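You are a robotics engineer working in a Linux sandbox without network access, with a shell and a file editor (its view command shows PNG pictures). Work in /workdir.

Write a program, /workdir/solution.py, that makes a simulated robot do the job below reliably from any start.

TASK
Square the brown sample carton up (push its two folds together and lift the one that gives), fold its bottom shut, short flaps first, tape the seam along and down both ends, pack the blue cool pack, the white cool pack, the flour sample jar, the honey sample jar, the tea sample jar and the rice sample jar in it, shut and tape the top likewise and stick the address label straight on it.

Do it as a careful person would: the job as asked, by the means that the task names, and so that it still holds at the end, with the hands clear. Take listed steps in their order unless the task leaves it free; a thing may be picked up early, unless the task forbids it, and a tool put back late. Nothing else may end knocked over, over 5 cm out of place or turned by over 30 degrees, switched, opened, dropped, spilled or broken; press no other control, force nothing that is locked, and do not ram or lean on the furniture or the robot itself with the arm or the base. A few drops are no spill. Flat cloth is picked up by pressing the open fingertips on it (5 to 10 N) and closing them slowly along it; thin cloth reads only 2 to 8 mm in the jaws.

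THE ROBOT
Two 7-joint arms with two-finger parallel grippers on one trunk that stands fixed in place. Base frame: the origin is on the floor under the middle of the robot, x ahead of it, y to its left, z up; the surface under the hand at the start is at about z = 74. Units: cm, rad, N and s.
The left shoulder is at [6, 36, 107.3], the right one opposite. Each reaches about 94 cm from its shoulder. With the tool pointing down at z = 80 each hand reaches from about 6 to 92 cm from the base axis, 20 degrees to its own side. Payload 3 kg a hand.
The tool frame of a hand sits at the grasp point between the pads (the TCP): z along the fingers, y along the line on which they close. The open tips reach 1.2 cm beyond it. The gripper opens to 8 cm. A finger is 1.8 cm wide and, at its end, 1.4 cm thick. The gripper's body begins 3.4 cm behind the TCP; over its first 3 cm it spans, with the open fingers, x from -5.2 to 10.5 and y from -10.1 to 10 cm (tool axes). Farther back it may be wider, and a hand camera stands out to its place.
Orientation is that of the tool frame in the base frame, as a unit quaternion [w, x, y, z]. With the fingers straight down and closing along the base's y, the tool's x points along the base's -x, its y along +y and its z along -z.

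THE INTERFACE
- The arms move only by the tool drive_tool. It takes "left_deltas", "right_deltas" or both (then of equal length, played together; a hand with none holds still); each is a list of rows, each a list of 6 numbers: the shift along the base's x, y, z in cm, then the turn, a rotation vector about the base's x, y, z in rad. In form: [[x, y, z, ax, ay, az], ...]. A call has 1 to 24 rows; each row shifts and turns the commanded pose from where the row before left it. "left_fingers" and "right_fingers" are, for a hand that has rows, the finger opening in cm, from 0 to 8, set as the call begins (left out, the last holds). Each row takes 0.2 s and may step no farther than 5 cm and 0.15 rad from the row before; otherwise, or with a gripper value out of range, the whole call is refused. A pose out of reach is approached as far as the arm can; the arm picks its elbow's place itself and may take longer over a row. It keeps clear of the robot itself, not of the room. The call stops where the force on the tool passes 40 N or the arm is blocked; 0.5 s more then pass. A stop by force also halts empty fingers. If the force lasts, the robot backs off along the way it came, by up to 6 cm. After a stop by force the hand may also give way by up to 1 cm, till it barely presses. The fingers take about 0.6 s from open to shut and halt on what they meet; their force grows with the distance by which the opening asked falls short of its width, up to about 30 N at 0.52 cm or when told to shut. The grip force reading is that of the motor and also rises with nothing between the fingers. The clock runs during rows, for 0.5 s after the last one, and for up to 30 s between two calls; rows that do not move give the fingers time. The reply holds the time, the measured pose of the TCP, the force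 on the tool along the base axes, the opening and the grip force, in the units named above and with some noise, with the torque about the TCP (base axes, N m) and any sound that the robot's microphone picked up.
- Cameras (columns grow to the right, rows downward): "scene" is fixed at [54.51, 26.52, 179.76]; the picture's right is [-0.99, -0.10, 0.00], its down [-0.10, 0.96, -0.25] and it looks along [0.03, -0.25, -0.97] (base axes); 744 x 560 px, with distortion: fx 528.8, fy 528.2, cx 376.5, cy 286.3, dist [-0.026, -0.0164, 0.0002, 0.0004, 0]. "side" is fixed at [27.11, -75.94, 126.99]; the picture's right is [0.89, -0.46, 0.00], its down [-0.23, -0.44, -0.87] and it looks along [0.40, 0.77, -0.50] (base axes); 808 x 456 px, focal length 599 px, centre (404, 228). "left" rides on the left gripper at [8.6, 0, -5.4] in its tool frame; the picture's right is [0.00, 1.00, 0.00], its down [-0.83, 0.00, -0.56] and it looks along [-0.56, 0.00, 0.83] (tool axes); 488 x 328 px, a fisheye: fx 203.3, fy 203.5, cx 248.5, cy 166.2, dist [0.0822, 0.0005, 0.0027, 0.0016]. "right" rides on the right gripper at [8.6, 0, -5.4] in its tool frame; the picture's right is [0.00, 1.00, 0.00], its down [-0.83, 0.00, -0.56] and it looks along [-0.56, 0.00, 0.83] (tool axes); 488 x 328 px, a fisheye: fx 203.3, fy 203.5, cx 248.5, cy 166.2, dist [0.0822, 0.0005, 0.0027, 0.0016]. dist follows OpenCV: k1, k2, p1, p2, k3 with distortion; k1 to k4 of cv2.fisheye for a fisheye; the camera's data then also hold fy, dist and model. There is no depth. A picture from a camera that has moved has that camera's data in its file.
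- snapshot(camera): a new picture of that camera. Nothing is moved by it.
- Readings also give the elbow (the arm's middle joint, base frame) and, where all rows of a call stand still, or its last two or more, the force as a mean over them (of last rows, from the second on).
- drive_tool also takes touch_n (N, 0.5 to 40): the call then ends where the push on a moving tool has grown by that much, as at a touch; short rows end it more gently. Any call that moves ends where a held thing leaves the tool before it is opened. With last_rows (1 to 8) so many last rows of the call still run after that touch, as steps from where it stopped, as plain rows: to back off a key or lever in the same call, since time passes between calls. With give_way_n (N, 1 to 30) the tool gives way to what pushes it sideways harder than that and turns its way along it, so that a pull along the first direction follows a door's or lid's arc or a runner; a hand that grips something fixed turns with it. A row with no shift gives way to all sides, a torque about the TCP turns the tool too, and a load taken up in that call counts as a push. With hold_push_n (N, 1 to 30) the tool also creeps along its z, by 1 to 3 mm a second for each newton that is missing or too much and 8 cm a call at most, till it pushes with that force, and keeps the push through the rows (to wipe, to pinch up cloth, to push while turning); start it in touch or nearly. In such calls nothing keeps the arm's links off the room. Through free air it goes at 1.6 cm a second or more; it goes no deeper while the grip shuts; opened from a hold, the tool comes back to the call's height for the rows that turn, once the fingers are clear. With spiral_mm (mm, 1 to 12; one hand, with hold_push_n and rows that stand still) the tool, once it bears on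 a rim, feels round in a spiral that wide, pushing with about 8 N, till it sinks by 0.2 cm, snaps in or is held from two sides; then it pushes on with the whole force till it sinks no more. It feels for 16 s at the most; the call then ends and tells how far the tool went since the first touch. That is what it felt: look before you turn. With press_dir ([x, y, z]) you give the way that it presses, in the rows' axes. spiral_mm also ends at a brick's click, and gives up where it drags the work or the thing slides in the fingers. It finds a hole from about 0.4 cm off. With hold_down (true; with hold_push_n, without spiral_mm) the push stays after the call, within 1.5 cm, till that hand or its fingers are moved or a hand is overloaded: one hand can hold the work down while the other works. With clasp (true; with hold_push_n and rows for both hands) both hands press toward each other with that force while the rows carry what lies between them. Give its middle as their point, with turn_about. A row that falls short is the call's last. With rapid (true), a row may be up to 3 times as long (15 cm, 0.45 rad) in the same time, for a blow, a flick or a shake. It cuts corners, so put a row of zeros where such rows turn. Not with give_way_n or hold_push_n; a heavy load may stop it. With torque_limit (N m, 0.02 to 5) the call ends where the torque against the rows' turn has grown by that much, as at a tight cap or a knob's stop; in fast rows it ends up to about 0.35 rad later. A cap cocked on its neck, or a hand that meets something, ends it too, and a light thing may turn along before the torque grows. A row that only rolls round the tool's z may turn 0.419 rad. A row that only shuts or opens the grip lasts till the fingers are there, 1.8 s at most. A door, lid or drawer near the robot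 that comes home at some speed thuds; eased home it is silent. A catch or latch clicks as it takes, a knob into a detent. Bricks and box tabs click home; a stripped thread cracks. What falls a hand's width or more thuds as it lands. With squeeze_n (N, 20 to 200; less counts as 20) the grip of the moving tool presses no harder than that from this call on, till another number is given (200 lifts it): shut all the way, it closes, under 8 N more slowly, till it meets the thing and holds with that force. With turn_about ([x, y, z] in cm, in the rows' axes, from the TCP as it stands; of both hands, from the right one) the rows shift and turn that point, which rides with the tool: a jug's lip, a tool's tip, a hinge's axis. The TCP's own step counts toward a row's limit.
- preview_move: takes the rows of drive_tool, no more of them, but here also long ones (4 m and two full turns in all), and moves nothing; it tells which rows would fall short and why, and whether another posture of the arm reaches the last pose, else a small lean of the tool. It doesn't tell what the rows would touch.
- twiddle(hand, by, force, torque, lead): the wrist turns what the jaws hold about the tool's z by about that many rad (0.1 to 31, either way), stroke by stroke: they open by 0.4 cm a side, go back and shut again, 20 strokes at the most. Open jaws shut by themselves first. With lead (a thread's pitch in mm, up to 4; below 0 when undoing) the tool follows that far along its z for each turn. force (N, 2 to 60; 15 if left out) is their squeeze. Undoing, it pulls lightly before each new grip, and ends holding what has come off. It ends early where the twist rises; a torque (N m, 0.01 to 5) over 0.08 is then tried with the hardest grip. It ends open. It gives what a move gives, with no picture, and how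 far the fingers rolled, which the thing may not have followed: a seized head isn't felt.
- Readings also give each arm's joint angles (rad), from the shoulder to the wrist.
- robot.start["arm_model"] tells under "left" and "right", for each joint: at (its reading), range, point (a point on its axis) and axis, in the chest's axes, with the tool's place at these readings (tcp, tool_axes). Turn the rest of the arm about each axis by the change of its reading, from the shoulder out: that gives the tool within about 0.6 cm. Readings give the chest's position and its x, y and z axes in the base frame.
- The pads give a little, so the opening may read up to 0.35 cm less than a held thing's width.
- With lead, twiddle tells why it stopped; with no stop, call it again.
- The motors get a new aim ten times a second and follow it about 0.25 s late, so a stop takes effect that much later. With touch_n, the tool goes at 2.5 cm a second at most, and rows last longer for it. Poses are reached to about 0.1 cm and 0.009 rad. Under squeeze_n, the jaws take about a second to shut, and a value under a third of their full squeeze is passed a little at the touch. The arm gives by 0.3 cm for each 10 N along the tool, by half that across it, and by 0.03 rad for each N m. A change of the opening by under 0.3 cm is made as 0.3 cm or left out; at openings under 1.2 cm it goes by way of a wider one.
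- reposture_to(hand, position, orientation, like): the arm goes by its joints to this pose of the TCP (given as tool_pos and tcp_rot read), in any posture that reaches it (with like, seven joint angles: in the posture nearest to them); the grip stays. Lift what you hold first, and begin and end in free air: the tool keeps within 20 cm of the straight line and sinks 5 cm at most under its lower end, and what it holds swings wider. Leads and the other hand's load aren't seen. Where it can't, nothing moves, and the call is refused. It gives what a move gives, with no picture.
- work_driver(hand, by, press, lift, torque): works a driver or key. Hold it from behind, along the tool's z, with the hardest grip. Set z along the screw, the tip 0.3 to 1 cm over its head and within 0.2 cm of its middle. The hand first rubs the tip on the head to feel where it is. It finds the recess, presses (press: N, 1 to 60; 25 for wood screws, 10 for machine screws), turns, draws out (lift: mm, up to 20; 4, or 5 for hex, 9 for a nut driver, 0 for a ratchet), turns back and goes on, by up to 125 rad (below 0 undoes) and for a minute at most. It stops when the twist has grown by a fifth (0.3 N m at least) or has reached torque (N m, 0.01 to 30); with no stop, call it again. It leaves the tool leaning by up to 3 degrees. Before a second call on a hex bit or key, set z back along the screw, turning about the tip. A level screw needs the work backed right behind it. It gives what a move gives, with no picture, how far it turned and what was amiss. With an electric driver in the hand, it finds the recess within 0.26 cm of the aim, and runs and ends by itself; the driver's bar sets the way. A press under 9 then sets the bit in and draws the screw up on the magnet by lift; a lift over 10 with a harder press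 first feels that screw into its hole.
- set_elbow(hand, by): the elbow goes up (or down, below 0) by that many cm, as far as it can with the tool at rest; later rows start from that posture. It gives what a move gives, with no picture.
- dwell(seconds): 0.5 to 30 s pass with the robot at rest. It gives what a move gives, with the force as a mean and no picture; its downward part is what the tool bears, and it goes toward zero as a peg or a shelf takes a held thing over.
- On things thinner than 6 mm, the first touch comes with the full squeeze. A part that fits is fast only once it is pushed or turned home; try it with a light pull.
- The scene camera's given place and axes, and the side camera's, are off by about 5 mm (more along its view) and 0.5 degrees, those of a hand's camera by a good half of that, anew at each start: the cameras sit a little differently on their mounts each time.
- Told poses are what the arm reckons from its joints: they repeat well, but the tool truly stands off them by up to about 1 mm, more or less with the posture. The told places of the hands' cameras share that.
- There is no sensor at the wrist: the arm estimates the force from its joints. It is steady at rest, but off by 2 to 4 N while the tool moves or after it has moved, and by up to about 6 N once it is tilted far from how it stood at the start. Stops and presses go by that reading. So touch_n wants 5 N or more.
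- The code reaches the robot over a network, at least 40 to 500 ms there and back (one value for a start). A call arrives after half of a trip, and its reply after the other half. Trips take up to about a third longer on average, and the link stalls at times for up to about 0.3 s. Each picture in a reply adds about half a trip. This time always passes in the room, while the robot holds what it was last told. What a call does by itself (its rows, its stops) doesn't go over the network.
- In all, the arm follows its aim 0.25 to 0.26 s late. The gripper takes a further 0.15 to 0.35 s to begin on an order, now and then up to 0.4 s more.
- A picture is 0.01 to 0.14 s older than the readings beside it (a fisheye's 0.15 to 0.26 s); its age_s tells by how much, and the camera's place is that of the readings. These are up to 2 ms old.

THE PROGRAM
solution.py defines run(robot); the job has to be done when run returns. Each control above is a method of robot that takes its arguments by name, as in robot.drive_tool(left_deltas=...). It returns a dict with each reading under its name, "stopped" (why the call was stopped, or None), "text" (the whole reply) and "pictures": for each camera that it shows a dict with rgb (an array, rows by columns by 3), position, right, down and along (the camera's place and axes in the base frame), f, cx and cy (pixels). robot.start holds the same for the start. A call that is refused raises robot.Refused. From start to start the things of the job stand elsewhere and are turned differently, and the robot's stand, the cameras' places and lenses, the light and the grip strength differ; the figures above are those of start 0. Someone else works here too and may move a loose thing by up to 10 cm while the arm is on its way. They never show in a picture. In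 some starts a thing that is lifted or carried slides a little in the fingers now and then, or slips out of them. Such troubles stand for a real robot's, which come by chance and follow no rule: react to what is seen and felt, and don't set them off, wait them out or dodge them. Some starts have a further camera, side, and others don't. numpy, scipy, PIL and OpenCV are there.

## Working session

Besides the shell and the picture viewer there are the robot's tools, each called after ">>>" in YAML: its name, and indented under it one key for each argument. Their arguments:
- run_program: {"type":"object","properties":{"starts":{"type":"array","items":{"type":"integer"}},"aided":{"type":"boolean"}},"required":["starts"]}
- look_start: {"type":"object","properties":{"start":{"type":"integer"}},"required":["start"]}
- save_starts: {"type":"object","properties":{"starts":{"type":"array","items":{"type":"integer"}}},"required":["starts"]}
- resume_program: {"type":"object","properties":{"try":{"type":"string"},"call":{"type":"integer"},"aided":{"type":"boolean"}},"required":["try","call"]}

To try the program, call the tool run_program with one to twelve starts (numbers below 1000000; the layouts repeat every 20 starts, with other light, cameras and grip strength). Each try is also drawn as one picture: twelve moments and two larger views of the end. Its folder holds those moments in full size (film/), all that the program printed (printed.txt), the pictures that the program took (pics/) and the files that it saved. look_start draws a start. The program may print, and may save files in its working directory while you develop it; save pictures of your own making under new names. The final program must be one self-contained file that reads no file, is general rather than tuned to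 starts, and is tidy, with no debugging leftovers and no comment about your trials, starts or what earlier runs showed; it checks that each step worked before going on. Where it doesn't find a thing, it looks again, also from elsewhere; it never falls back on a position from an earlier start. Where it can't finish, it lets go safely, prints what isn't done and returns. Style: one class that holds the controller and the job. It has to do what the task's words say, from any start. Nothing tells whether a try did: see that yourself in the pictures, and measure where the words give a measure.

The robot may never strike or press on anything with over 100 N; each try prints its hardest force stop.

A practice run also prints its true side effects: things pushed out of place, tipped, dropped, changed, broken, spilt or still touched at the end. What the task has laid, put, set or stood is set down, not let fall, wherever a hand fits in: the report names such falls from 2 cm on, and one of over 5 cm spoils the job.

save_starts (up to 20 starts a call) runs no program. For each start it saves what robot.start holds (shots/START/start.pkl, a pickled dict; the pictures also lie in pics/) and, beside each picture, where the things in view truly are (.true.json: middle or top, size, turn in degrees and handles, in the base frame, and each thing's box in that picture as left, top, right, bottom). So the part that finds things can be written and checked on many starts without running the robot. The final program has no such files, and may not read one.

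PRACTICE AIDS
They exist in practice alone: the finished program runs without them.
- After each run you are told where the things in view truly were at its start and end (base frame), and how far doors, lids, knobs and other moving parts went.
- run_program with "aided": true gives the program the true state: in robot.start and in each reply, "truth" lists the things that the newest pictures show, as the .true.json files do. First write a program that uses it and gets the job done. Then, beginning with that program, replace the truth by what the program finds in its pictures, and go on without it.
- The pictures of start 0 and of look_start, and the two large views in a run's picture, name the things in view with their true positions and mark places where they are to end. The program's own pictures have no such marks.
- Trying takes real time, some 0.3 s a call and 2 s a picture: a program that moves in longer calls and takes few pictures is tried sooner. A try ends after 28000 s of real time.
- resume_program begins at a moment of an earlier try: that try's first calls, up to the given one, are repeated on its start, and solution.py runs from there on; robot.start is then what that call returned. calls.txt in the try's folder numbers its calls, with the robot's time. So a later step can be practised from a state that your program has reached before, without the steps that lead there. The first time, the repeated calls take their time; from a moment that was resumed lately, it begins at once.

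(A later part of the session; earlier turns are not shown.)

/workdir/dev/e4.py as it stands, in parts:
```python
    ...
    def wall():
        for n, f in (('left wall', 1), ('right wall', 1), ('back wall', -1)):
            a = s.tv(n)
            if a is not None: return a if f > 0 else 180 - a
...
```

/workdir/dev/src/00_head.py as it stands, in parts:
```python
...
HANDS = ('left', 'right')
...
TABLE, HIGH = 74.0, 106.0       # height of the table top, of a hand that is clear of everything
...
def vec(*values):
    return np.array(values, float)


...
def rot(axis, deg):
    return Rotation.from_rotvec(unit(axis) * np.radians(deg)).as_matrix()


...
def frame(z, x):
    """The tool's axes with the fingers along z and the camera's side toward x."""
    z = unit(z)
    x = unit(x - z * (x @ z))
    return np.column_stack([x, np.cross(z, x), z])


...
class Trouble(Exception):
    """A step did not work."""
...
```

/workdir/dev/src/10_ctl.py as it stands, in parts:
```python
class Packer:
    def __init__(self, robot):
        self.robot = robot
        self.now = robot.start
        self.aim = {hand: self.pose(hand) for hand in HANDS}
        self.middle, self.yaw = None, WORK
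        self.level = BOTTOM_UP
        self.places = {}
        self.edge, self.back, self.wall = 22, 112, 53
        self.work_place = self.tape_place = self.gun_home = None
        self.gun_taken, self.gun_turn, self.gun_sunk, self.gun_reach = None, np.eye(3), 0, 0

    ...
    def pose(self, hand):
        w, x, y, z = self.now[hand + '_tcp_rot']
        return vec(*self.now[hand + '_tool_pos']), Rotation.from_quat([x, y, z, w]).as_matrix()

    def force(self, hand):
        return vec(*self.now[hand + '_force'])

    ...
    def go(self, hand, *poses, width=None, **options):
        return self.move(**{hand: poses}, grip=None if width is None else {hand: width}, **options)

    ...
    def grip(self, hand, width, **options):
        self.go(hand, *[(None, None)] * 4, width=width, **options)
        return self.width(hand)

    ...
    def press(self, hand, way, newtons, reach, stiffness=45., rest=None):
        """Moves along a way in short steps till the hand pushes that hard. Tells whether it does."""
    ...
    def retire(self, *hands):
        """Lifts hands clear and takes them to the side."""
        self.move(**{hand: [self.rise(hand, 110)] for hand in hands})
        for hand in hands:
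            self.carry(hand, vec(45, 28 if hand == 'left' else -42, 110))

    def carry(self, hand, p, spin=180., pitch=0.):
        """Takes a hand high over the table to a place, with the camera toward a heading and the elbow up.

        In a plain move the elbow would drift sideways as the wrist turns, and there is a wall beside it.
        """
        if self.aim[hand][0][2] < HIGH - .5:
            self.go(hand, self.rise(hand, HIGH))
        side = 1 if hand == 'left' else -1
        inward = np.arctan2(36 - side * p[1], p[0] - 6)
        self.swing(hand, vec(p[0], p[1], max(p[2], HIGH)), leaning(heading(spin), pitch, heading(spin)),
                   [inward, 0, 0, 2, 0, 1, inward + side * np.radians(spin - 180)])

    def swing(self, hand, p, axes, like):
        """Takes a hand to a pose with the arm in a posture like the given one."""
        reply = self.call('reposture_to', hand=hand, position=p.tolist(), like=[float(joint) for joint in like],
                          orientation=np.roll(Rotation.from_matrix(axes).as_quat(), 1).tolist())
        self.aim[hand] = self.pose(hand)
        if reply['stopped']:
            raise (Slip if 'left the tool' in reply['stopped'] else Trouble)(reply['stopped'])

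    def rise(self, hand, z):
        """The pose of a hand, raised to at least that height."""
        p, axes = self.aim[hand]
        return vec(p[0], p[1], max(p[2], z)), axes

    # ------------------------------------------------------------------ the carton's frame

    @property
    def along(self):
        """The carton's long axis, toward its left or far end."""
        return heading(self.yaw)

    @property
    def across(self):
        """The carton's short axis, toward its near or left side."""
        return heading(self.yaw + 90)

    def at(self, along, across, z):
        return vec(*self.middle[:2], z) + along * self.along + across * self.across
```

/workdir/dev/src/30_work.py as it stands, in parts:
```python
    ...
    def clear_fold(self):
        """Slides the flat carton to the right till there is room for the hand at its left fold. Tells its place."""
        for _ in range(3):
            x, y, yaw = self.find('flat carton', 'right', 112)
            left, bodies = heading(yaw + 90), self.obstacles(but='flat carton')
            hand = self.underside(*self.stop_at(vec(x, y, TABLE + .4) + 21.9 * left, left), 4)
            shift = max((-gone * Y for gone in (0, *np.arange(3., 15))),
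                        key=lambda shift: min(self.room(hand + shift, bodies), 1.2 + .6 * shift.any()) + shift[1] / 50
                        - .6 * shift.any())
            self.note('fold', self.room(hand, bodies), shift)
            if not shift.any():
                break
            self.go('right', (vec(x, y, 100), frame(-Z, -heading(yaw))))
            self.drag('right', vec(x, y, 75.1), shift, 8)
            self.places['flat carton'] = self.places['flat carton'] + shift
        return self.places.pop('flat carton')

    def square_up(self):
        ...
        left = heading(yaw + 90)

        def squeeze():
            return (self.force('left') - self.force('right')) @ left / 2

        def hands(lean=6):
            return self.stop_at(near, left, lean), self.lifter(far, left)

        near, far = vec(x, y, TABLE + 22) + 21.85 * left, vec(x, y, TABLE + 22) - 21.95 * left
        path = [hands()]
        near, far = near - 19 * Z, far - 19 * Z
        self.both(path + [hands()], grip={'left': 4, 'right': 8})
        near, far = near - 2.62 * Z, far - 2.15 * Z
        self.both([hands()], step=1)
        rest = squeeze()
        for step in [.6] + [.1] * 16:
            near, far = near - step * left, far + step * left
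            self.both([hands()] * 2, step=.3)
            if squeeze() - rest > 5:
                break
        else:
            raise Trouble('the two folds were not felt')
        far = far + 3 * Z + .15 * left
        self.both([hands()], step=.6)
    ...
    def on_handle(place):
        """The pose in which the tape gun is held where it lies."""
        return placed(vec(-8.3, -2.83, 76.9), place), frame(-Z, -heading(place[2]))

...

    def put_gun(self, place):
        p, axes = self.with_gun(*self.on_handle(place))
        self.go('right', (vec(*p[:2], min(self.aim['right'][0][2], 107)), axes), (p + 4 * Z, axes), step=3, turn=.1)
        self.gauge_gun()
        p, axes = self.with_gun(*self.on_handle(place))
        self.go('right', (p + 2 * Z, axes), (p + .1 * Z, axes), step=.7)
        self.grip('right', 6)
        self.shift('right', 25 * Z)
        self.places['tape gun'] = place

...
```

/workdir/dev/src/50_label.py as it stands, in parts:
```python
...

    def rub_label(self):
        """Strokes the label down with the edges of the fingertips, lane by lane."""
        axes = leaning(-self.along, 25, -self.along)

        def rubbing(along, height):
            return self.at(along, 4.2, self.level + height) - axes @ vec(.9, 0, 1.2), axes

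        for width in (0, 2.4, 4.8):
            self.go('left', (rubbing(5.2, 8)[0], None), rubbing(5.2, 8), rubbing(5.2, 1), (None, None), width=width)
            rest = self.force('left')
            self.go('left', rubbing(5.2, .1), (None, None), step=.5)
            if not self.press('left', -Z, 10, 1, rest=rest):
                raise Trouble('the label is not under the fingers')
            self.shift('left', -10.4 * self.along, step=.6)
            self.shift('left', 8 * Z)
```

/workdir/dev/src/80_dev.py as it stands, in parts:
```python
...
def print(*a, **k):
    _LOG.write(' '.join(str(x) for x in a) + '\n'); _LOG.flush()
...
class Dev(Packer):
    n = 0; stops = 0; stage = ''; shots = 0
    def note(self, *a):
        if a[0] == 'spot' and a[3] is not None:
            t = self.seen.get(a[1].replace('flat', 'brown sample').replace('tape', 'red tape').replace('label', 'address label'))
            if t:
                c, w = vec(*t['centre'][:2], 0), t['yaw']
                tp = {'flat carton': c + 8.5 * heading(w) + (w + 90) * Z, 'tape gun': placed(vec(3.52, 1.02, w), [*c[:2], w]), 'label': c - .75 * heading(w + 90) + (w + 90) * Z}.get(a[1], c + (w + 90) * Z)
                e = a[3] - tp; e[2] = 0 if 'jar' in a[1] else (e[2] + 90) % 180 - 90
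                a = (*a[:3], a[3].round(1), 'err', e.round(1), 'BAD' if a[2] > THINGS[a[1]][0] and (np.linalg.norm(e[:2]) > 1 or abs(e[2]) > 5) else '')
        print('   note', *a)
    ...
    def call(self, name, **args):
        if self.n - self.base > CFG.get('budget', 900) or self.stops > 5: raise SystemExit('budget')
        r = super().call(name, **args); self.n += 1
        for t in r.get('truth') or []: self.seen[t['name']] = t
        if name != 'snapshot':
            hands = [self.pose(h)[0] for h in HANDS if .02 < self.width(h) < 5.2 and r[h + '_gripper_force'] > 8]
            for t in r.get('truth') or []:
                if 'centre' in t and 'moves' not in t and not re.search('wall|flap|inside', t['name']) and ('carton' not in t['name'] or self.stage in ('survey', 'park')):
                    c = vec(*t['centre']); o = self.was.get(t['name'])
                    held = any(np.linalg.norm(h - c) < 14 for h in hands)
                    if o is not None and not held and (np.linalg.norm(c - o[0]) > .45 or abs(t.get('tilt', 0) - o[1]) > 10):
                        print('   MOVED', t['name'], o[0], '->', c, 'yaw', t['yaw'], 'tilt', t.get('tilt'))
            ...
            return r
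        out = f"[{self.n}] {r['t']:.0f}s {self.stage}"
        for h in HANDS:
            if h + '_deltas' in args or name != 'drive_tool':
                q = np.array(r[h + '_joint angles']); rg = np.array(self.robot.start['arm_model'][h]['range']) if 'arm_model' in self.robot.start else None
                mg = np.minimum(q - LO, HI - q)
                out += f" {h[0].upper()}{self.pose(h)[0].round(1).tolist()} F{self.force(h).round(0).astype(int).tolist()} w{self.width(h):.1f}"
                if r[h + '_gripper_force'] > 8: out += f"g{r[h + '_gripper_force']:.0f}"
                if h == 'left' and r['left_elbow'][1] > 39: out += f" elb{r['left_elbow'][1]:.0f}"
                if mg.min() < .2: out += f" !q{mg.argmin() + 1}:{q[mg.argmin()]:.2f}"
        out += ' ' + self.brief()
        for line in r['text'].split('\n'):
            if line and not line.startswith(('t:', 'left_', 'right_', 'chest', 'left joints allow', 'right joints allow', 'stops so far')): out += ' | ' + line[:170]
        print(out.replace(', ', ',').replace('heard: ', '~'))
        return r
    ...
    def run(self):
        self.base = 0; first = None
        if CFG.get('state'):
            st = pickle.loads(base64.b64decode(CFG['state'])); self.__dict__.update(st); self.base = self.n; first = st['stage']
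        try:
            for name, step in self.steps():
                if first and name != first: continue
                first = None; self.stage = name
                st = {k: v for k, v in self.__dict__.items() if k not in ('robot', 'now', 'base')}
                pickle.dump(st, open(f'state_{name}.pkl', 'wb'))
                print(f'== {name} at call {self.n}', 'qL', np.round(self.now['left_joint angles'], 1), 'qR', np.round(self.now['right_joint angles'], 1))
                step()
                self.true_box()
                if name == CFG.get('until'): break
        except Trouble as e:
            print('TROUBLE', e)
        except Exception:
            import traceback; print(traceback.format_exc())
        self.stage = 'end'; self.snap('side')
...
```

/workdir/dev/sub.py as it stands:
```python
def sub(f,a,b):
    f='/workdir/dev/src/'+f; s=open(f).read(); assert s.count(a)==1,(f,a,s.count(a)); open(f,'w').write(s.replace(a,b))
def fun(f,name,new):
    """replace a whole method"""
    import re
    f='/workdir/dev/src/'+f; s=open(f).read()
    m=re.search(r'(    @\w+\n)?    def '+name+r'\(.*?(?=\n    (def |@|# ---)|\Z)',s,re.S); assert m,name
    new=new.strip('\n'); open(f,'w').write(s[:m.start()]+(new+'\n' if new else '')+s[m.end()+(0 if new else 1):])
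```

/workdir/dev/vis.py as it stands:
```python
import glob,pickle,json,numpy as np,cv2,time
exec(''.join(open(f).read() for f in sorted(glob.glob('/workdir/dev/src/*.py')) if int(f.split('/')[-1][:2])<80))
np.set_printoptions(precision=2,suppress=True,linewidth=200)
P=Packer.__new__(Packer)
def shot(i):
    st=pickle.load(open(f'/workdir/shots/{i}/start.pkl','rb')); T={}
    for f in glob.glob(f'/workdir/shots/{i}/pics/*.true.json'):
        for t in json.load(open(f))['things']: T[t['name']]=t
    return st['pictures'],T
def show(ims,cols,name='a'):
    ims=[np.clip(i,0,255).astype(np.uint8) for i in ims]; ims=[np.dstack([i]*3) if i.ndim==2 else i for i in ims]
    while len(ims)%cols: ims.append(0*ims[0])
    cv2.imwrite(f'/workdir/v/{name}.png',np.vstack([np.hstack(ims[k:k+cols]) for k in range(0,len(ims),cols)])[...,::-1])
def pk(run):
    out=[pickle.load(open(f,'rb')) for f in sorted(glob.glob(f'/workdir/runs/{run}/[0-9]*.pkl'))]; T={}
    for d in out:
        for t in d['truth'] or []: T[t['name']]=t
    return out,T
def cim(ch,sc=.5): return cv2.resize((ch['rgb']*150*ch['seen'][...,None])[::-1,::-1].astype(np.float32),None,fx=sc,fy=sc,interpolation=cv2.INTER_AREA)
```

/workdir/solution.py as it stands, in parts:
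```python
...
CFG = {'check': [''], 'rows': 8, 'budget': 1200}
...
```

```bash
cd /workdir/dev; ./sm 3
```

```text
## 053_start0 last rub maxoff 0.3
   square  note fold 1.04 [-0. -3. -0.]
   square  note fold 2.40 [0. 0. 0.]
   tape  note far 0.20 top 1.02
   tape  note near 0.30
   [241] 369s flip L[50.0,-8.7,89.4] F[-2,2,1] w3.0 !q5:2.68 R[59.0,-33.6,89.6] F[-3,-1,-1] w3.0
   [242] 371s flip L[51.0,-11.3,89.5] F[-3,4,-2] w3.0 !q5:2.70 R[58.1,-31.0,89.6] F[-3,-1,-1] w3.0
   [243] 372s flip L[51.0,-11.6,89.5] F[-2,4,-1] w3.0 !q5:2.71 R[58.0,-30.8,89.6] F[-4,-2,-2] w3.0
   [244] 373s flip L[51.1,-11.6,89.5] F[-4,8,0] w3.0 !q5:2.70 R[58.0,-30.8,89.6] F[-2,-5,-2] w3.0
   [245] 374s flip L[51.1,-11.7,89.5] F[-6,12,1] w3.0 !q5:2.70 R[58.0,-30.9,89.6] F[0,-9,-2] w3.0
   [253] 389s flip L[54.4,-7.2,92.4] F[-1,4,0] w3.0 !q5:2.68 R[63.4,-32.0,92.6] F[-4,-2,0] w3.0
   [254] 390s flip L[55.3,-9.8,92.4] F[-1,3,-1] w3.0 !q5:2.70 R[62.4,-29.4,92.6] F[-4,-2,-1] w3.0
   [255] 391s flip L[55.5,-10.0,92.4] F[-2,4,-1] w3.0 !q5:2.71 R[62.4,-29.2,92.6] F[-5,-3,-2] w3.0
   [256] 392s flip L[55.6,-10.0,92.4] F[-2,8,0] w3.0 !q5:2.71 R[62.4,-29.2,92.6] F[-3,-8,-1] w3.0
   [257] 393s flip L[55.6,-10.0,92.3] F[-5,12,2] w3.0 !q5:2.70 R[62.4,-29.3,92.6] F[-1,-11,-1] w3.0
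   pack  MOVED blue pack [57. 22.4 75.2] -> [55.7 23.5 75.2] yaw 174.0 tilt 0
   pack  MOVED blue pack [55.5 23.7 75.2] -> [ 58.5 -17.4 75.8] yaw 89.0 tilt 6
   pack  MOVED white pack [66.5 29.7 75.2] -> [ 58.2 -21.7 75.8] yaw -90.0 tilt 5
   pack  MOVED flour jar [47.8 0.5 76. ] -> [ 50.9 -17.2 76.7] yaw -70.0 tilt 9
   pack  MOVED honey jar [60.6 39.3 76. ] -> [ 50.6 -17.2 76.7] yaw -95.0 tilt 8
   swivel2  MOVED blue pack [ 58.7 -11.1 75.9] -> [ 63.5 -13.8 75.9] yaw 54.0 tilt 0
   swivel2  MOVED white pack [ 58.6 -28.9 75.9] -> [ 55.4 -29.7 75.9] yaw -109.0 tilt 0
   swivel2  MOVED flour jar [ 50.8 -10.4 76.8] -> [56.8 -9.6 76.8] yaw -95.0 tilt 0
   swivel2  MOVED honey jar [ 50.6 -15.2 76.8] -> [ 54.4 -13.9 76.8] yaw -126.0 tilt 0
   swivel2  MOVED tea jar [ 50.3 -21.4 76.4] -> [ 51.4 -19.2 76.4] yaw 167.0 tilt 0
   swivel2  MOVED rice jar [ 57.4 -19.9 76.4] -> [ 58.3 -21.1 76.4] yaw 144.0 tilt 0
   swivel2  MOVED blue pack [ 63.5 -13.8 75.9] -> [ 66.9 -18.6 76. ] yaw 23.0 tilt 0
   swivel2  MOVED white pack [ 55.4 -29.7 75.9] -> [ 51.8 -28.1 76. ] yaw -140.0 tilt 0
   swivel2  MOVED flour jar [56.8 -9.6 76.8] -> [ 63.3 -11.6 76.8] yaw -126.0 tilt 0
   swivel2  MOVED honey jar [ 54.4 -13.9 76.8] -> [ 59.1 -14. 76.8] yaw -157.0 tilt 0
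   swivel2  MOVED tea jar [ 51.4 -19.2 76.4] -> [ 53.8 -17. 76.4] yaw 136.0 tilt 0
   swivel2  MOVED rice jar [ 58.3 -21.1 76.4] -> [ 58.7 -22.2 76.4] yaw 113.0 tilt 0
   swivel2  MOVED blue pack [ 66.9 -18.6 76. ] -> [ 67.5 -20.5 75.9] yaw 12.0 tilt 0
   swivel2  MOVED white pack [ 51.8 -28.1 76. ] -> [ 50.8 -26.7 75.9] yaw -152.0 tilt 0
   swivel2  MOVED flour jar [ 63.3 -11.6 76.8] -> [ 65.4 -12.9 76.8] yaw -138.0 tilt 0
   swivel2  MOVED honey jar [ 59.1 -14. 76.8] -> [ 60.8 -14.4 76.8] yaw -168.0 tilt 0
   swivel2  MOVED tea jar [ 53.8 -17. 76.4] -> [ 55. -16.3 76.4] yaw 125.0 tilt 0
   tape2  note far 0.59 top 0.80
   tape2  note near 0.78
   putgun2    note gauge [-0.01  2.26  0.06] -0.012551917098001075
   lay  MOVED address label [79. 12.3 81.5] -> [ 56.9 -15.9 85.9] yaw -70.0 tilt 13
   lay  MOVED address label [ 56.9 -15.9 85.9] -> [ 56.6 -16. 84.5] yaw -70.0 tilt 0
   rub  MOVED address label [ 56.6 -16. 84.5] -> [ 52.7 -17.8 84.5] yaw -67.0 tilt 0
   [602] 980s rub L[57.6,-15.7,86.0] F[4,3,9] w0.0g22 !q7:1.89 ft=90 kt=90 lt=90 rt=90
   rub  MOVED address label [ 52.7 -17.8 84.5] -> [ 48.6 -19.7 84.5] yaw -63.0 tilt 0
   [603] 983s rub L[53.2,-17.4,86.0] F[5,1,9] w0.0g22 !q7:1.96 ft=90 kt=90 lt=90 rt=90
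   rub  MOVED address label [ 48.6 -19.7 84.5] -> [ 47.6 -20.2 84.5] yaw -62.0 tilt 0
   [604] 984s rub L[52.2,-17.8,86.0] F[4,2,9] w0.0g22 !q7:1.99 ft=90 kt=90 lt=90 rt=90
   [605] 985s rub L[51.9,-17.8,93.5] F[0,-1,-2] w0.0g22 !q7:1.91 ft=90 kt=90 lt=90 rt=90
   TROUBLE the label is not under the fingers
## 053_start1 last putgun2 maxoff 0.8
   square  note fold 2.20 [0. 0. 0.]
   tape  note far 1.50 top 0.66
   tape    note gauge [-0.02  1.52 -0.61] 0.03380687147777772
   tape  note near 0.87
   putgun    note gauge [-0.01  8.29  0.11] -0.3118899099988406
   [223] 342s flip L[49.2,-8.7,89.5] F[1,-3,-1] w3.0 !q5:2.69 R[58.2,-33.7,89.7] F[6,-1,0] w3.0
   [224] 344s flip L[50.0,-11.3,89.4] F[-1,-2,0] w3.0 !q5:2.71 R[57.2,-31.0,89.6] F[6,-2,-2] w3.0
   [225] 345s flip L[50.2,-11.5,89.5] F[-2,-2,2] w3.0 !q5:2.72 R[57.2,-30.8,89.6] F[6,-2,-1] w3.0
   [226] 346s flip L[50.2,-11.6,89.5] F[-3,2,3] w3.0 !q5:2.71 R[57.1,-30.8,89.6] F[7,-5,-1] w3.0
   [227] 347s flip L[50.2,-11.7,89.5] F[-6,5,4] w3.0 !q5:2.71 R[57.1,-30.9,89.7] F[9,-8,0] w3.0
   [235] 361s flip L[53.5,-7.2,92.4] F[0,-4,1] w3.0 !q5:2.69 R[62.6,-32.1,92.5] F[6,-1,0] w3.0
   [236] 362s flip L[54.5,-9.7,92.4] F[-1,-1,1] w3.0 !q5:2.71 R[61.6,-29.4,92.6] F[6,0,-1] w3.0
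   [237] 363s flip L[54.6,-9.9,92.4] F[-1,-2,1] w3.0 !q5:2.72 R[61.6,-29.2,92.6] F[6,0,0] w3.0
   [238] 364s flip L[54.7,-10.0,92.4] F[-2,3,2] w3.0 !q5:2.72 R[61.5,-29.3,92.6] F[8,-6,0] w3.0
   [239] 365s flip L[54.7,-10.0,92.4] F[-5,6,4] w3.0 !q5:2.71 R[61.5,-29.2,92.6] F[9,-10,0] w3.0
   [260] 405s pack L[35.8,26.0,94.1] F[0,0,0] w7.9 !q4:2.89
   [262] 408s pack L[35.6,25.8,81.7] F[0,-1,-1] w7.3 !q4:2.92
   [263] 410s pack L[35.7,25.8,77.7] F[-1,2,-1] w7.3 !q4:2.90
   [264] 411s pack L[35.7,25.8,76.1] F[-1,-2,1] w7.3 !q4:2.88
   [265] 413s pack L[35.7,25.8,76.1] F[-1,-2,0] w5.0g26 !q4:2.88
   [266] 414s pack L[35.7,25.8,79.2] F[0,-1,0] w5.0g26 !q4:2.91
   pack  MOVED blue pack [36.6 25.6 75.2] -> [ 57.4 -17.3 75.9] yaw -91.0 tilt 7
   pack  MOVED white pack [62.6 28. 75.2] -> [63.4 31.8 75.2] yaw 106.0 tilt 0
   pack  MOVED white pack [63.3 31.9 75.2] -> [ 57.3 -21.5 75.8] yaw 90.0 tilt 4
   [321] 512s pack L[38.0,10.1,106.0] F[-1,-2,1] w6.5 elb42 R[45.0,-42.0,110.0] F[0,-1,0] w5.0
   [329] 524s pack L[38.1,8.9,106.0] F[-1,-2,0] w4.5g26 elb41
   pack  MOVED flour jar [38.1 9.5 76. ] -> [ 49.7 -17.3 76.7] yaw -97.0 tilt 9
   pack  note spot rice jar 0.83 [49.7 36.9 10.1] err [ 0.2 -1. 0. ] BAD
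   pack  MOVED honey jar [49.8 10.3 76. ] -> [ 49.8 -17.2 76.7] yaw -66.0 tilt 9
   swivel2  MOVED blue pack [ 57.7 -10.9 75.9] -> [ 62.8 -13.6 75.9] yaw -121.0 tilt 0
   swivel2  MOVED white pack [ 57.8 -29.2 75.9] -> [ 54.5 -29.9 75.9] yaw 68.0 tilt 0
   swivel2  MOVED flour jar [ 49.8 -10.6 76.8] -> [55.9 -9.7 76.8] yaw -126.0 tilt 0
   swivel2  MOVED honey jar [ 49.7 -15.3 76.8] -> [ 53.7 -13.8 76.8] yaw -90.0 tilt 0
   swivel2  MOVED tea jar [ 49.9 -21.5 76.4] -> [ 51. -19.4 76.4] yaw 45.0 tilt 0
   swivel2  MOVED rice jar [ 56.5 -20.1 76.4] -> [ 57.5 -21.2 76.4] yaw 144.0 tilt 0
   swivel2  MOVED blue pack [ 62.8 -13.6 75.9] -> [ 66.3 -18.4 75.9] yaw -152.0 tilt 0
   swivel2  MOVED white pack [ 54.5 -29.9 75.9] -> [ 50.7 -28.1 75.9] yaw 37.0 tilt 0
   swivel2  MOVED flour jar [55.9 -9.7 76.8] -> [ 62.4 -11.5 76.8] yaw -158.0 tilt 0
   swivel2  MOVED honey jar [ 53.7 -13.8 76.8] -> [ 58.4 -13.9 76.8] yaw -122.0 tilt 0
   swivel2  MOVED tea jar [ 51. -19.4 76.4] -> [ 53.2 -17.3 76.4] yaw 14.0 tilt 0
   swivel2  MOVED rice jar [ 57.5 -21.2 76.4] -> [ 57.8 -22.2 76.4] yaw 113.0 tilt 0
   swivel2  MOVED blue pack [ 66.3 -18.4 75.9] -> [ 67. -20.3 75.9] yaw -164.0 tilt 0
   swivel2  MOVED white pack [ 50.7 -28.1 75.9] -> [ 49.8 -26.7 75.9] yaw 25.0 tilt 0
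   swivel2  MOVED flour jar [ 62.4 -11.5 76.8] -> [ 64.5 -12.8 76.8] yaw -169.0 tilt 0
   swivel2  MOVED honey jar [ 58.4 -13.9 76.8] -> [ 60.1 -14.3 76.8] yaw -133.0 tilt 0
   swivel2  MOVED tea jar [ 53.2 -17.3 76.4] -> [ 54.3 -16.6 76.4] yaw 2.0 tilt 0
   gun2    note gauge [-0.    8.28 -0.03] -0.1380606035838663
   tape2    note gauge [-0.01  8.66 -0.14] -0.12992166057042853
   tape2    note gauge [-0.01  8.47 -0.26] -0.20604777652314699
   tape2  note far 0.83 top 0.55
   tape2    note gauge [-0.02  9.19 -0.39] -0.0750584660728002
   tape2  note near 0.73
   putgun2    note gauge [  0.02 -12.85   0.46] -4.047031263223712
   [547] 880s putgun2 R[54.3,-58.9,76.0] F[0,-1,0] w2.2g26 G[-4.4,1.7,-1.8]t0 ft=90 kt=90 rt=90 | stopped in row 3 (right hand): the force on the tool passed its limit at 40
   TROUBLE stopped in row 3 (right hand): the force on the tool passed its limit at 40 N (the readings are from after the stop)
## 053_start6 last long maxoff 0.3
   survey  note spot tape gun 0.45 [ 51.1 -51.2 356.9] err [-0.7 1.1 -2.1] BAD
   square  note fold 0.84 [-0. -3. -0.]
   square  note spot flat carton 0.48 [ 43.5 -22.3 6.1] err [-0.5 1.2 0.1] BAD
   square  note fold 1.96 [0. 0. 0.]
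   [134] 221s long L[40.6,-22.3,106.2] F[0,1,1] w6.0 | left hand out of reach,approached as far as the arm can: row 6 (row 6: the arm would meet the other arm; short by 0.4 
   TROUBLE a pose is out of reach
```

```bash
cd /workdir/dev; sed -i "s/        if l.startswith('   MOVED') and stage=='pack'.*/        if l.startswith('   MOVED') and (stage in ('swivel2','lay') or stage=='pack' and re.search(r'-> \\\\[ *\\\\d+\\\\.\\\\d* +-(1|2|3)\\\\d.*tilt \\\\d\$',l)): continue\n        if stage=='flip': l=re.sub(r'!q5:2.[67]','',l)/" sm; ls ../runs/053_start[01]/*{putgun,end}*pkl | sed 's/.*runs.//'| tr '\n' ' '; python3 - <<'E'
import pickle,glob,cv2,numpy as np
L=lambda p:pickle.load(open(sorted(glob.glob('/workdir/runs/'+p))[-1],'rb'))['pic']['rgb'][...,::-1]
a=[L('053_start0/*_putgun_side.pkl'),L('053_start0/*putgun2_side.pkl'),L('053_start0/*putgun2_scene.pkl'),L('053_start1/*putgun2_right.pkl')]
W=np.zeros((900,1500,3),np.uint8)
for k,i in enumerate(a):
    i=cv2.resize(np.ascontiguousarray(i),None,fx=min(750/i.shape[1],450/i.shape[0]),fy=min(750/i.shape[1],450/i.shape[0])); W[k//2*450:k//2*450+i.shape[0],k%2*750:k%2*750+i.shape[1]]=i
cv2.imwrite('/workdir/v/a.png',W)
E
cat kin.py | head -30
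```

```text
053_start0/228_putgun_right.pkl 053_start0/234_putgun_side.pkl 053_start0/235_putgun_scene.pkl 053_start0/563_putgun2_right.pkl 053_start0/569_putgun2_side.pkl 053_start0/570_putgun2_scene.pkl 053_start0/614_end_side.pkl 053_start0/state_putgun.pkl 053_start0/state_putgun2.pkl 053_start1/210_putgun_right.pkl 053_start1/216_putgun_side.pkl 053_start1/217_putgun_scene.pkl 053_start1/545_putgun2_right.pkl 053_start1/548_end_side.pkl 053_start1/state_putgun.pkl 053_start1/state_putgun2.pkl import numpy as np
from scipy.spatial.transform import Rotation as Rot
class Arm:
    def __init__(s, m, chest=(0, 0, 107.3)):
        s.at = np.array(m['at']); s.lo, s.hi = np.array(m['range']).T
        s.pt = np.array(m['point']) + chest; s.ax = np.array(m['axis']); s.ax /= np.linalg.norm(s.ax, axis=1)[:, None]
        s.tcp = np.array(m['tcp']) + chest; s.R = np.array(m['tool_axes']).T
    def fk(s, q):
        R = np.eye(3); t = np.zeros(3); P = []; A = []
        for i in range(7):
            P.append(R @ s.pt[i] + t); A.append(R @ s.ax[i])
            a = s.ax[i]; K = np.array([[0, -a[2], a[1]], [a[2], 0, -a[0]], [-a[1], a[0], 0]]); d = q[i] - s.at[i]
            Ri = np.eye(3) + np.sin(d) * K + (1 - np.cos(d)) * K @ K
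            t = t + R @ (s.pt[i] - Ri @ s.pt[i]); R = R @ Ri
        return R @ s.tcp + t, R @ s.R, np.array(P), np.array(A)
    def ik(s, p, R, q, n=60, center=0.0):
        q = np.array(q, float)
        for it in range(n):
            p0, R0, P, A = s.fk(q)
            e = np.r_[(p - p0) / 30, Rot.from_matrix(R @ R0.T).as_rotvec()]
            if np.linalg.norm(e) < 2e-4 and (not center or it > 15): break
            J = np.vstack([np.cross(A, p0 - P).T / 30, A.T])
            m = (2 * q - s.lo - s.hi) / (s.hi - s.lo); w = 1 / (1 + 20 * m ** 8)
            Jw = J * w; Ji = Jw.T @ np.linalg.inv(Jw @ J.T + 1e-4 * np.eye(6))
            dq = Ji @ e
            if center: dq += (np.eye(7) - Ji @ J) @ (-center * m ** 5)
            dq *= min(1, .3 / np.abs(dq).max()); q = np.clip(q + dq, s.lo + .01, s.hi - .01)
        return q, np.linalg.norm(e)
    def margin(s, q): return np.minimum(q - s.lo, s.hi - q)
    def follow(s, poses, q, center=0.2):
```

View /workdir/v/a.png

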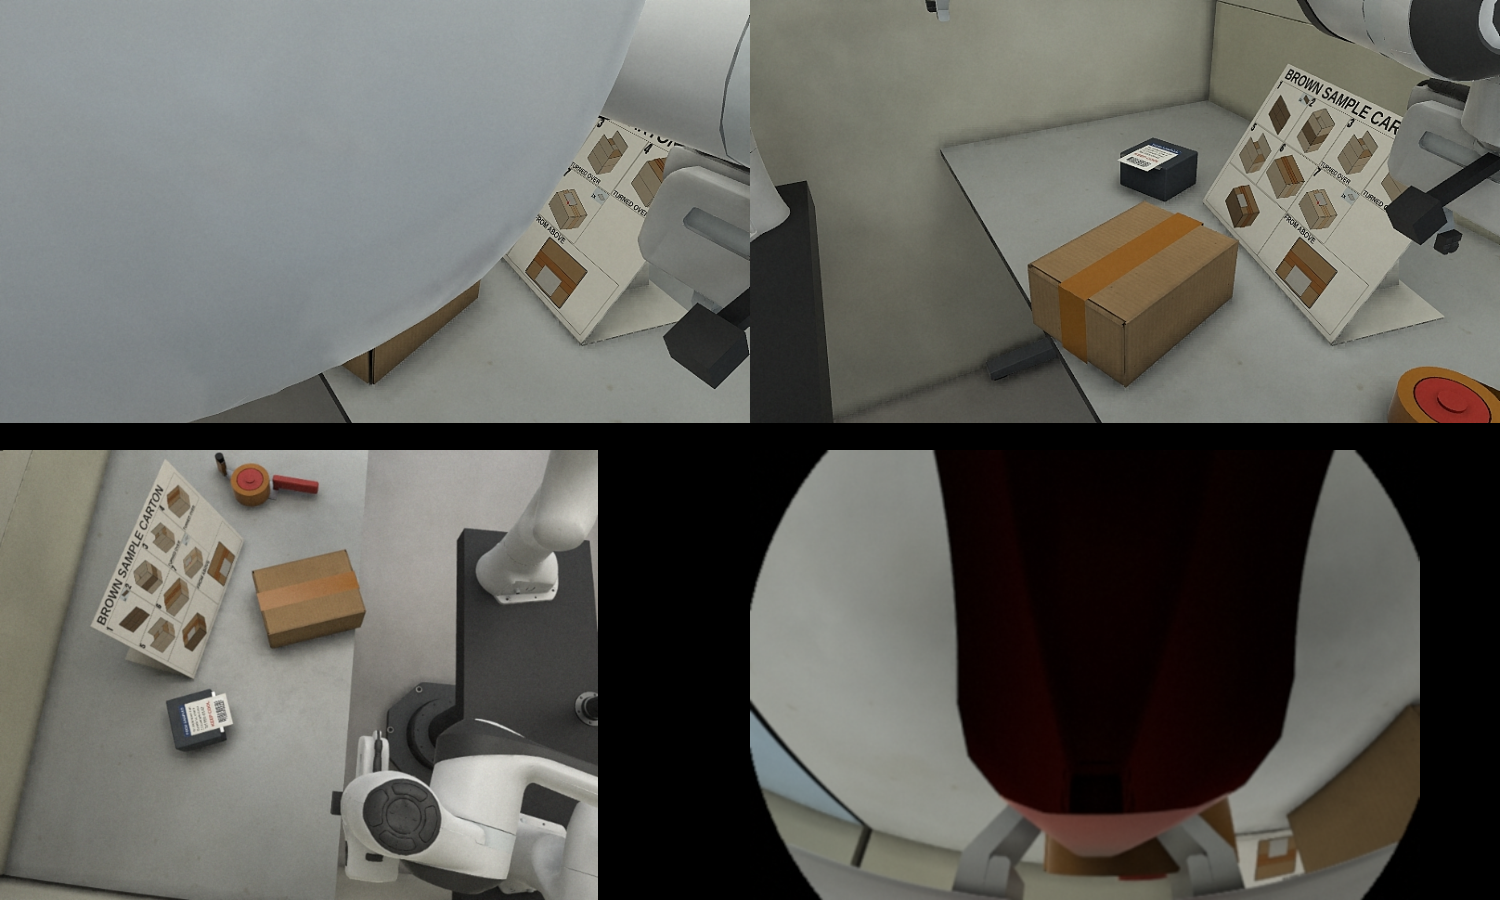

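```bash
cd /workdir/dev
python3 - <<'E'
from sub import *
sub('10_ctl.py','''        self.aim = {hand: self.pose(hand) for hand in HANDS}
''','''        self.aim = {hand: self.pose(hand) for hand in HANDS}
        self.arms, self.chest = robot.start['arm_model'], vec(*robot.start['chest position'])
''')
fun('10_ctl.py','swing','''
    def swing(self, hand, p, axes, like):
        """Takes a hand to a pose with the arm in a posture like the given one, but with the elbow off the wall."""
        def misfit(joints):
            tcp, tool, outmost = self.arm(hand, joints)
            return np.r_[tcp - p, 30 * Rotation.from_matrix(tool @ axes.T).as_rotvec(), .2 * (joints - like),
                         max(outmost + 4 - self.wall, 0)]

        low, high = np.array(self.arms[hand]['range']).T + [[.06], [-.06]]
        joints = optimize.least_squares(misfit, np.clip(like, low, high), bounds=(low, high), max_nfev=40).x
        reply = self.call('reposture_to', hand=hand, position=p.tolist(), like=joints.tolist(),
                          orientation=np.roll(Rotation.from_matrix(axes).as_quat(), 1).tolist())
        self.aim[hand] = self.pose(hand)
        if reply['stopped']:
            raise (Slip if 'left the tool' in reply['stopped'] else Trouble)(reply['stopped'])

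    def arm(self, hand, joints):
        """The tool's place and axes at these joint angles, and the greatest y that the elbow's housing reaches."""
        model = self.arms[hand]
        turn, shift, hinges = np.eye(3), self.chest, []
        for point, axis, change in zip(np.array(model['point']), np.array(model['axis']), joints - np.array(model['at'])):
            hinges.append((turn @ point + shift, turn @ axis))
            turn = turn @ rot(axis, np.degrees(change))
            shift = hinges[-1][0] - turn @ point
        elbow, axis = hinges[3]
        return turn @ model['tcp'] + shift, turn @ np.array(model['tool_axes']).T, elbow[1] + 7.2 * abs(axis[1]) + 6.3
''')
sub('10_ctl.py',"vec(45, 28 if hand == 'left' else -42, 110)","vec(48, 28 if hand == 'left' else -48, 110)")
sub('10_ctl.py',"[inward, 0, 0, 2, 0, 1,","[inward, .2, 0, 2, 0, 1,")
fun('30_work.py','put_gun','''
    def put_gun(self, place):
        p, axes = self.on_handle(place)
        self.go('right', (vec(*p[:2], min(self.aim['right'][0][2], 107)), axes), (p + 8 * Z, axes), step=3, turn=.1)
        self.go('right', (p + .1 * Z, axes), step=.5, touch_n=14)
        self.grip('right', 6)
        self.shift('right', 25 * Z)
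        self.places['tape gun'] = place
''')
sub('30_work.py',"21.85 * left, vec(x, y, TABLE + 22) - 21.95 * left","22.6 * left, vec(x, y, TABLE + 22) - 22.7 * left")
sub('30_work.py',"[.6] + [.1] * 16","[1.4] + [.1] * 16")
sub('30_work.py',"TABLE + .4) + 21.9 * left","TABLE + .4) + 22.6 * left")
fun('50_label.py','rub_label','''
    def rub_label(self):
        """Presses the label on with the fingertips, spot by spot; a stroke would drag the carton along."""
        axes = frame(-Z, -self.along)

        def dab(along, height):
            return self.at(along, 4.2, self.level + 1.2 + height), axes

        self.go('left', dab(0, 8), dab(0, 1), (None, None), width=1)
        rest = self.force('left')
        self.go('left', dab(0, .1), (None, None), step=.5)
        if not self.press('left', -Z, 12, 1.2, rest=rest):
            raise Trouble('the label is not under the fingers')
        depth = self.aim['left'][0][2] - dab(0, 0)[0][2]
        for width in (1, 4.4):
            self.go('left', dab(0, 1), (None, None), width=width)
            self.go('left', *[dab(along, height) for along in (2.6, 4.8, .4, -1.8, -4)
                              for height in (1, 1, .3, depth, depth, depth, depth, .3, 1)])
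''')
sub('80_dev.py','''                if h == 'left' and r['left_elbow'][1] > 39: out += f" elb{r['left_elbow'][1]:.0f}"
''','''                if h == 'left':
                    gap = min(self.wall - self.arm(h, q + k * (q0 - q))[2] for k in (np.linspace(0, .9, 10) if name == 'reposture_to' else [0]))
                    if gap < 2.5: out += f" elb{gap:.1f}"
''')
sub('80_dev.py','''        r = super().call(name, **args); self.n += 1
''','''        q0 = np.array(self.now['left_joint angles']); r = super().call(name, **args); self.n += 1
''')
sub('80_dev.py','''            st = pickle.loads''','''            st = pickle.loads''')
sub('80_dev.py','''    def note(self, *a):''','''    def __init__(self, robot):
        if CFG.get('state'): robot.start.setdefault('arm_model', None)
        super().__init__(robot)
    def note(self, *a):''')
s=open('sm').read().replace("elb4|","elb|").replace("(far|near|fold|check)","(check)").replace("!q","!q[^4]"); s=s.replace("re.sub(r'!q[^4]5:2.[67]'","re.sub(r'!q5:2.[67]'"); open('sm','w').write(s)
E
cat > t1.py <<'E'
from vis import *
st=pickle.load(open('/workdir/shots/6/start.pkl','rb'))
class R: start=st
P=Packer(R); P.wall=53.4
def call(name,**a):
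    q=np.array(a['like']); t,A,o=P.arm(a['hand'],q); print(q,(t-a['position']).round(2),o.round(1),end=' '); return {'stopped':None}
P.call=call
print(P.arm('left',np.array(st['left_joint angles']))[0],st['left_tool_pos'])
for x,y in ((29,3),(29,12),(33,22),(36,30),(54,-20),(80,10),(60,39)):
  for s in (60,240):
    t=time.time(); P.aim['left']=(vec(0,0,110),np.eye(3)); P.carry('left',vec(x,y,0),s); print(x,y,round(time.time()-t,2))
E
python3 t1.py; ./b notruth rows=12 budget=1200
```

```text
[54.33 31.19 99.42] [54.37, 31.18, 99.46]
[ 0.73 -0.44  0.22  2.54  0.11  1.03 -1.22] [ 0. -0. -0.] 49.4 29 3 0.02
[ 0.73 -0.44  0.22  2.54  0.11  1.03  1.92] [ 0. -0. -0.] 49.4 29 3 0.02
[ 0.32 -0.75  0.45  2.72  0.33  1.14 -1.57] [ 0. -0. -0.] 49.4 29 12 0.02
[ 0.32 -0.75  0.45  2.72  0.33  1.14  1.57] [ 0. -0. -0.] 49.4 29 12 0.02
[ 0.16 -0.82  0.29  2.79  0.23  1.16 -1.82] [ 0. -0.  0.] 49.4 33 22 0.02
[ 0.16 -0.82  0.29  2.79  0.23  1.16  1.32] [ 0. -0.  0.] 49.4 33 22 0.02
[ 0.06 -0.79  0.13  2.79  0.1   1.14 -1.98] [ 0. -0.  0.] 49.4 36 30 0.02
[ 0.06 -0.79  0.13  2.79  0.1   1.14  1.16] [ 0. -0.  0.] 49.4 36 30 0.02
[ 0.86  0.65 -0.    1.15  0.    1.34 -1.23] [-0.  0. -0.] 27.5 54 -20 0.02
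[ 0.86  0.65 -0.    1.15  0.    1.34  1.91] [-0.  0. -0.] 27.5 54 -20 0.02
[ 0.34  1.03 -0.    0.49  0.    1.62 -1.76] [-0.22  0.08 -0.07] 38.7 80 10 0.04
[ 0.34  1.03 -0.    0.49  0.    1.62  1.38] [-0.23  0.08 -0.07] 38.7 80 10 0.03
[-0.96 -0.02  0.9   2.11  0.02  1.04 -2.16] [-0.09 -0.02  0.03] 49.5 60 39 0.03
[-0.97 -0.02  0.91  2.11  0.02  1.04  0.98] [-0.09 -0.02  0.03] 49.5 60 39 0.03
```

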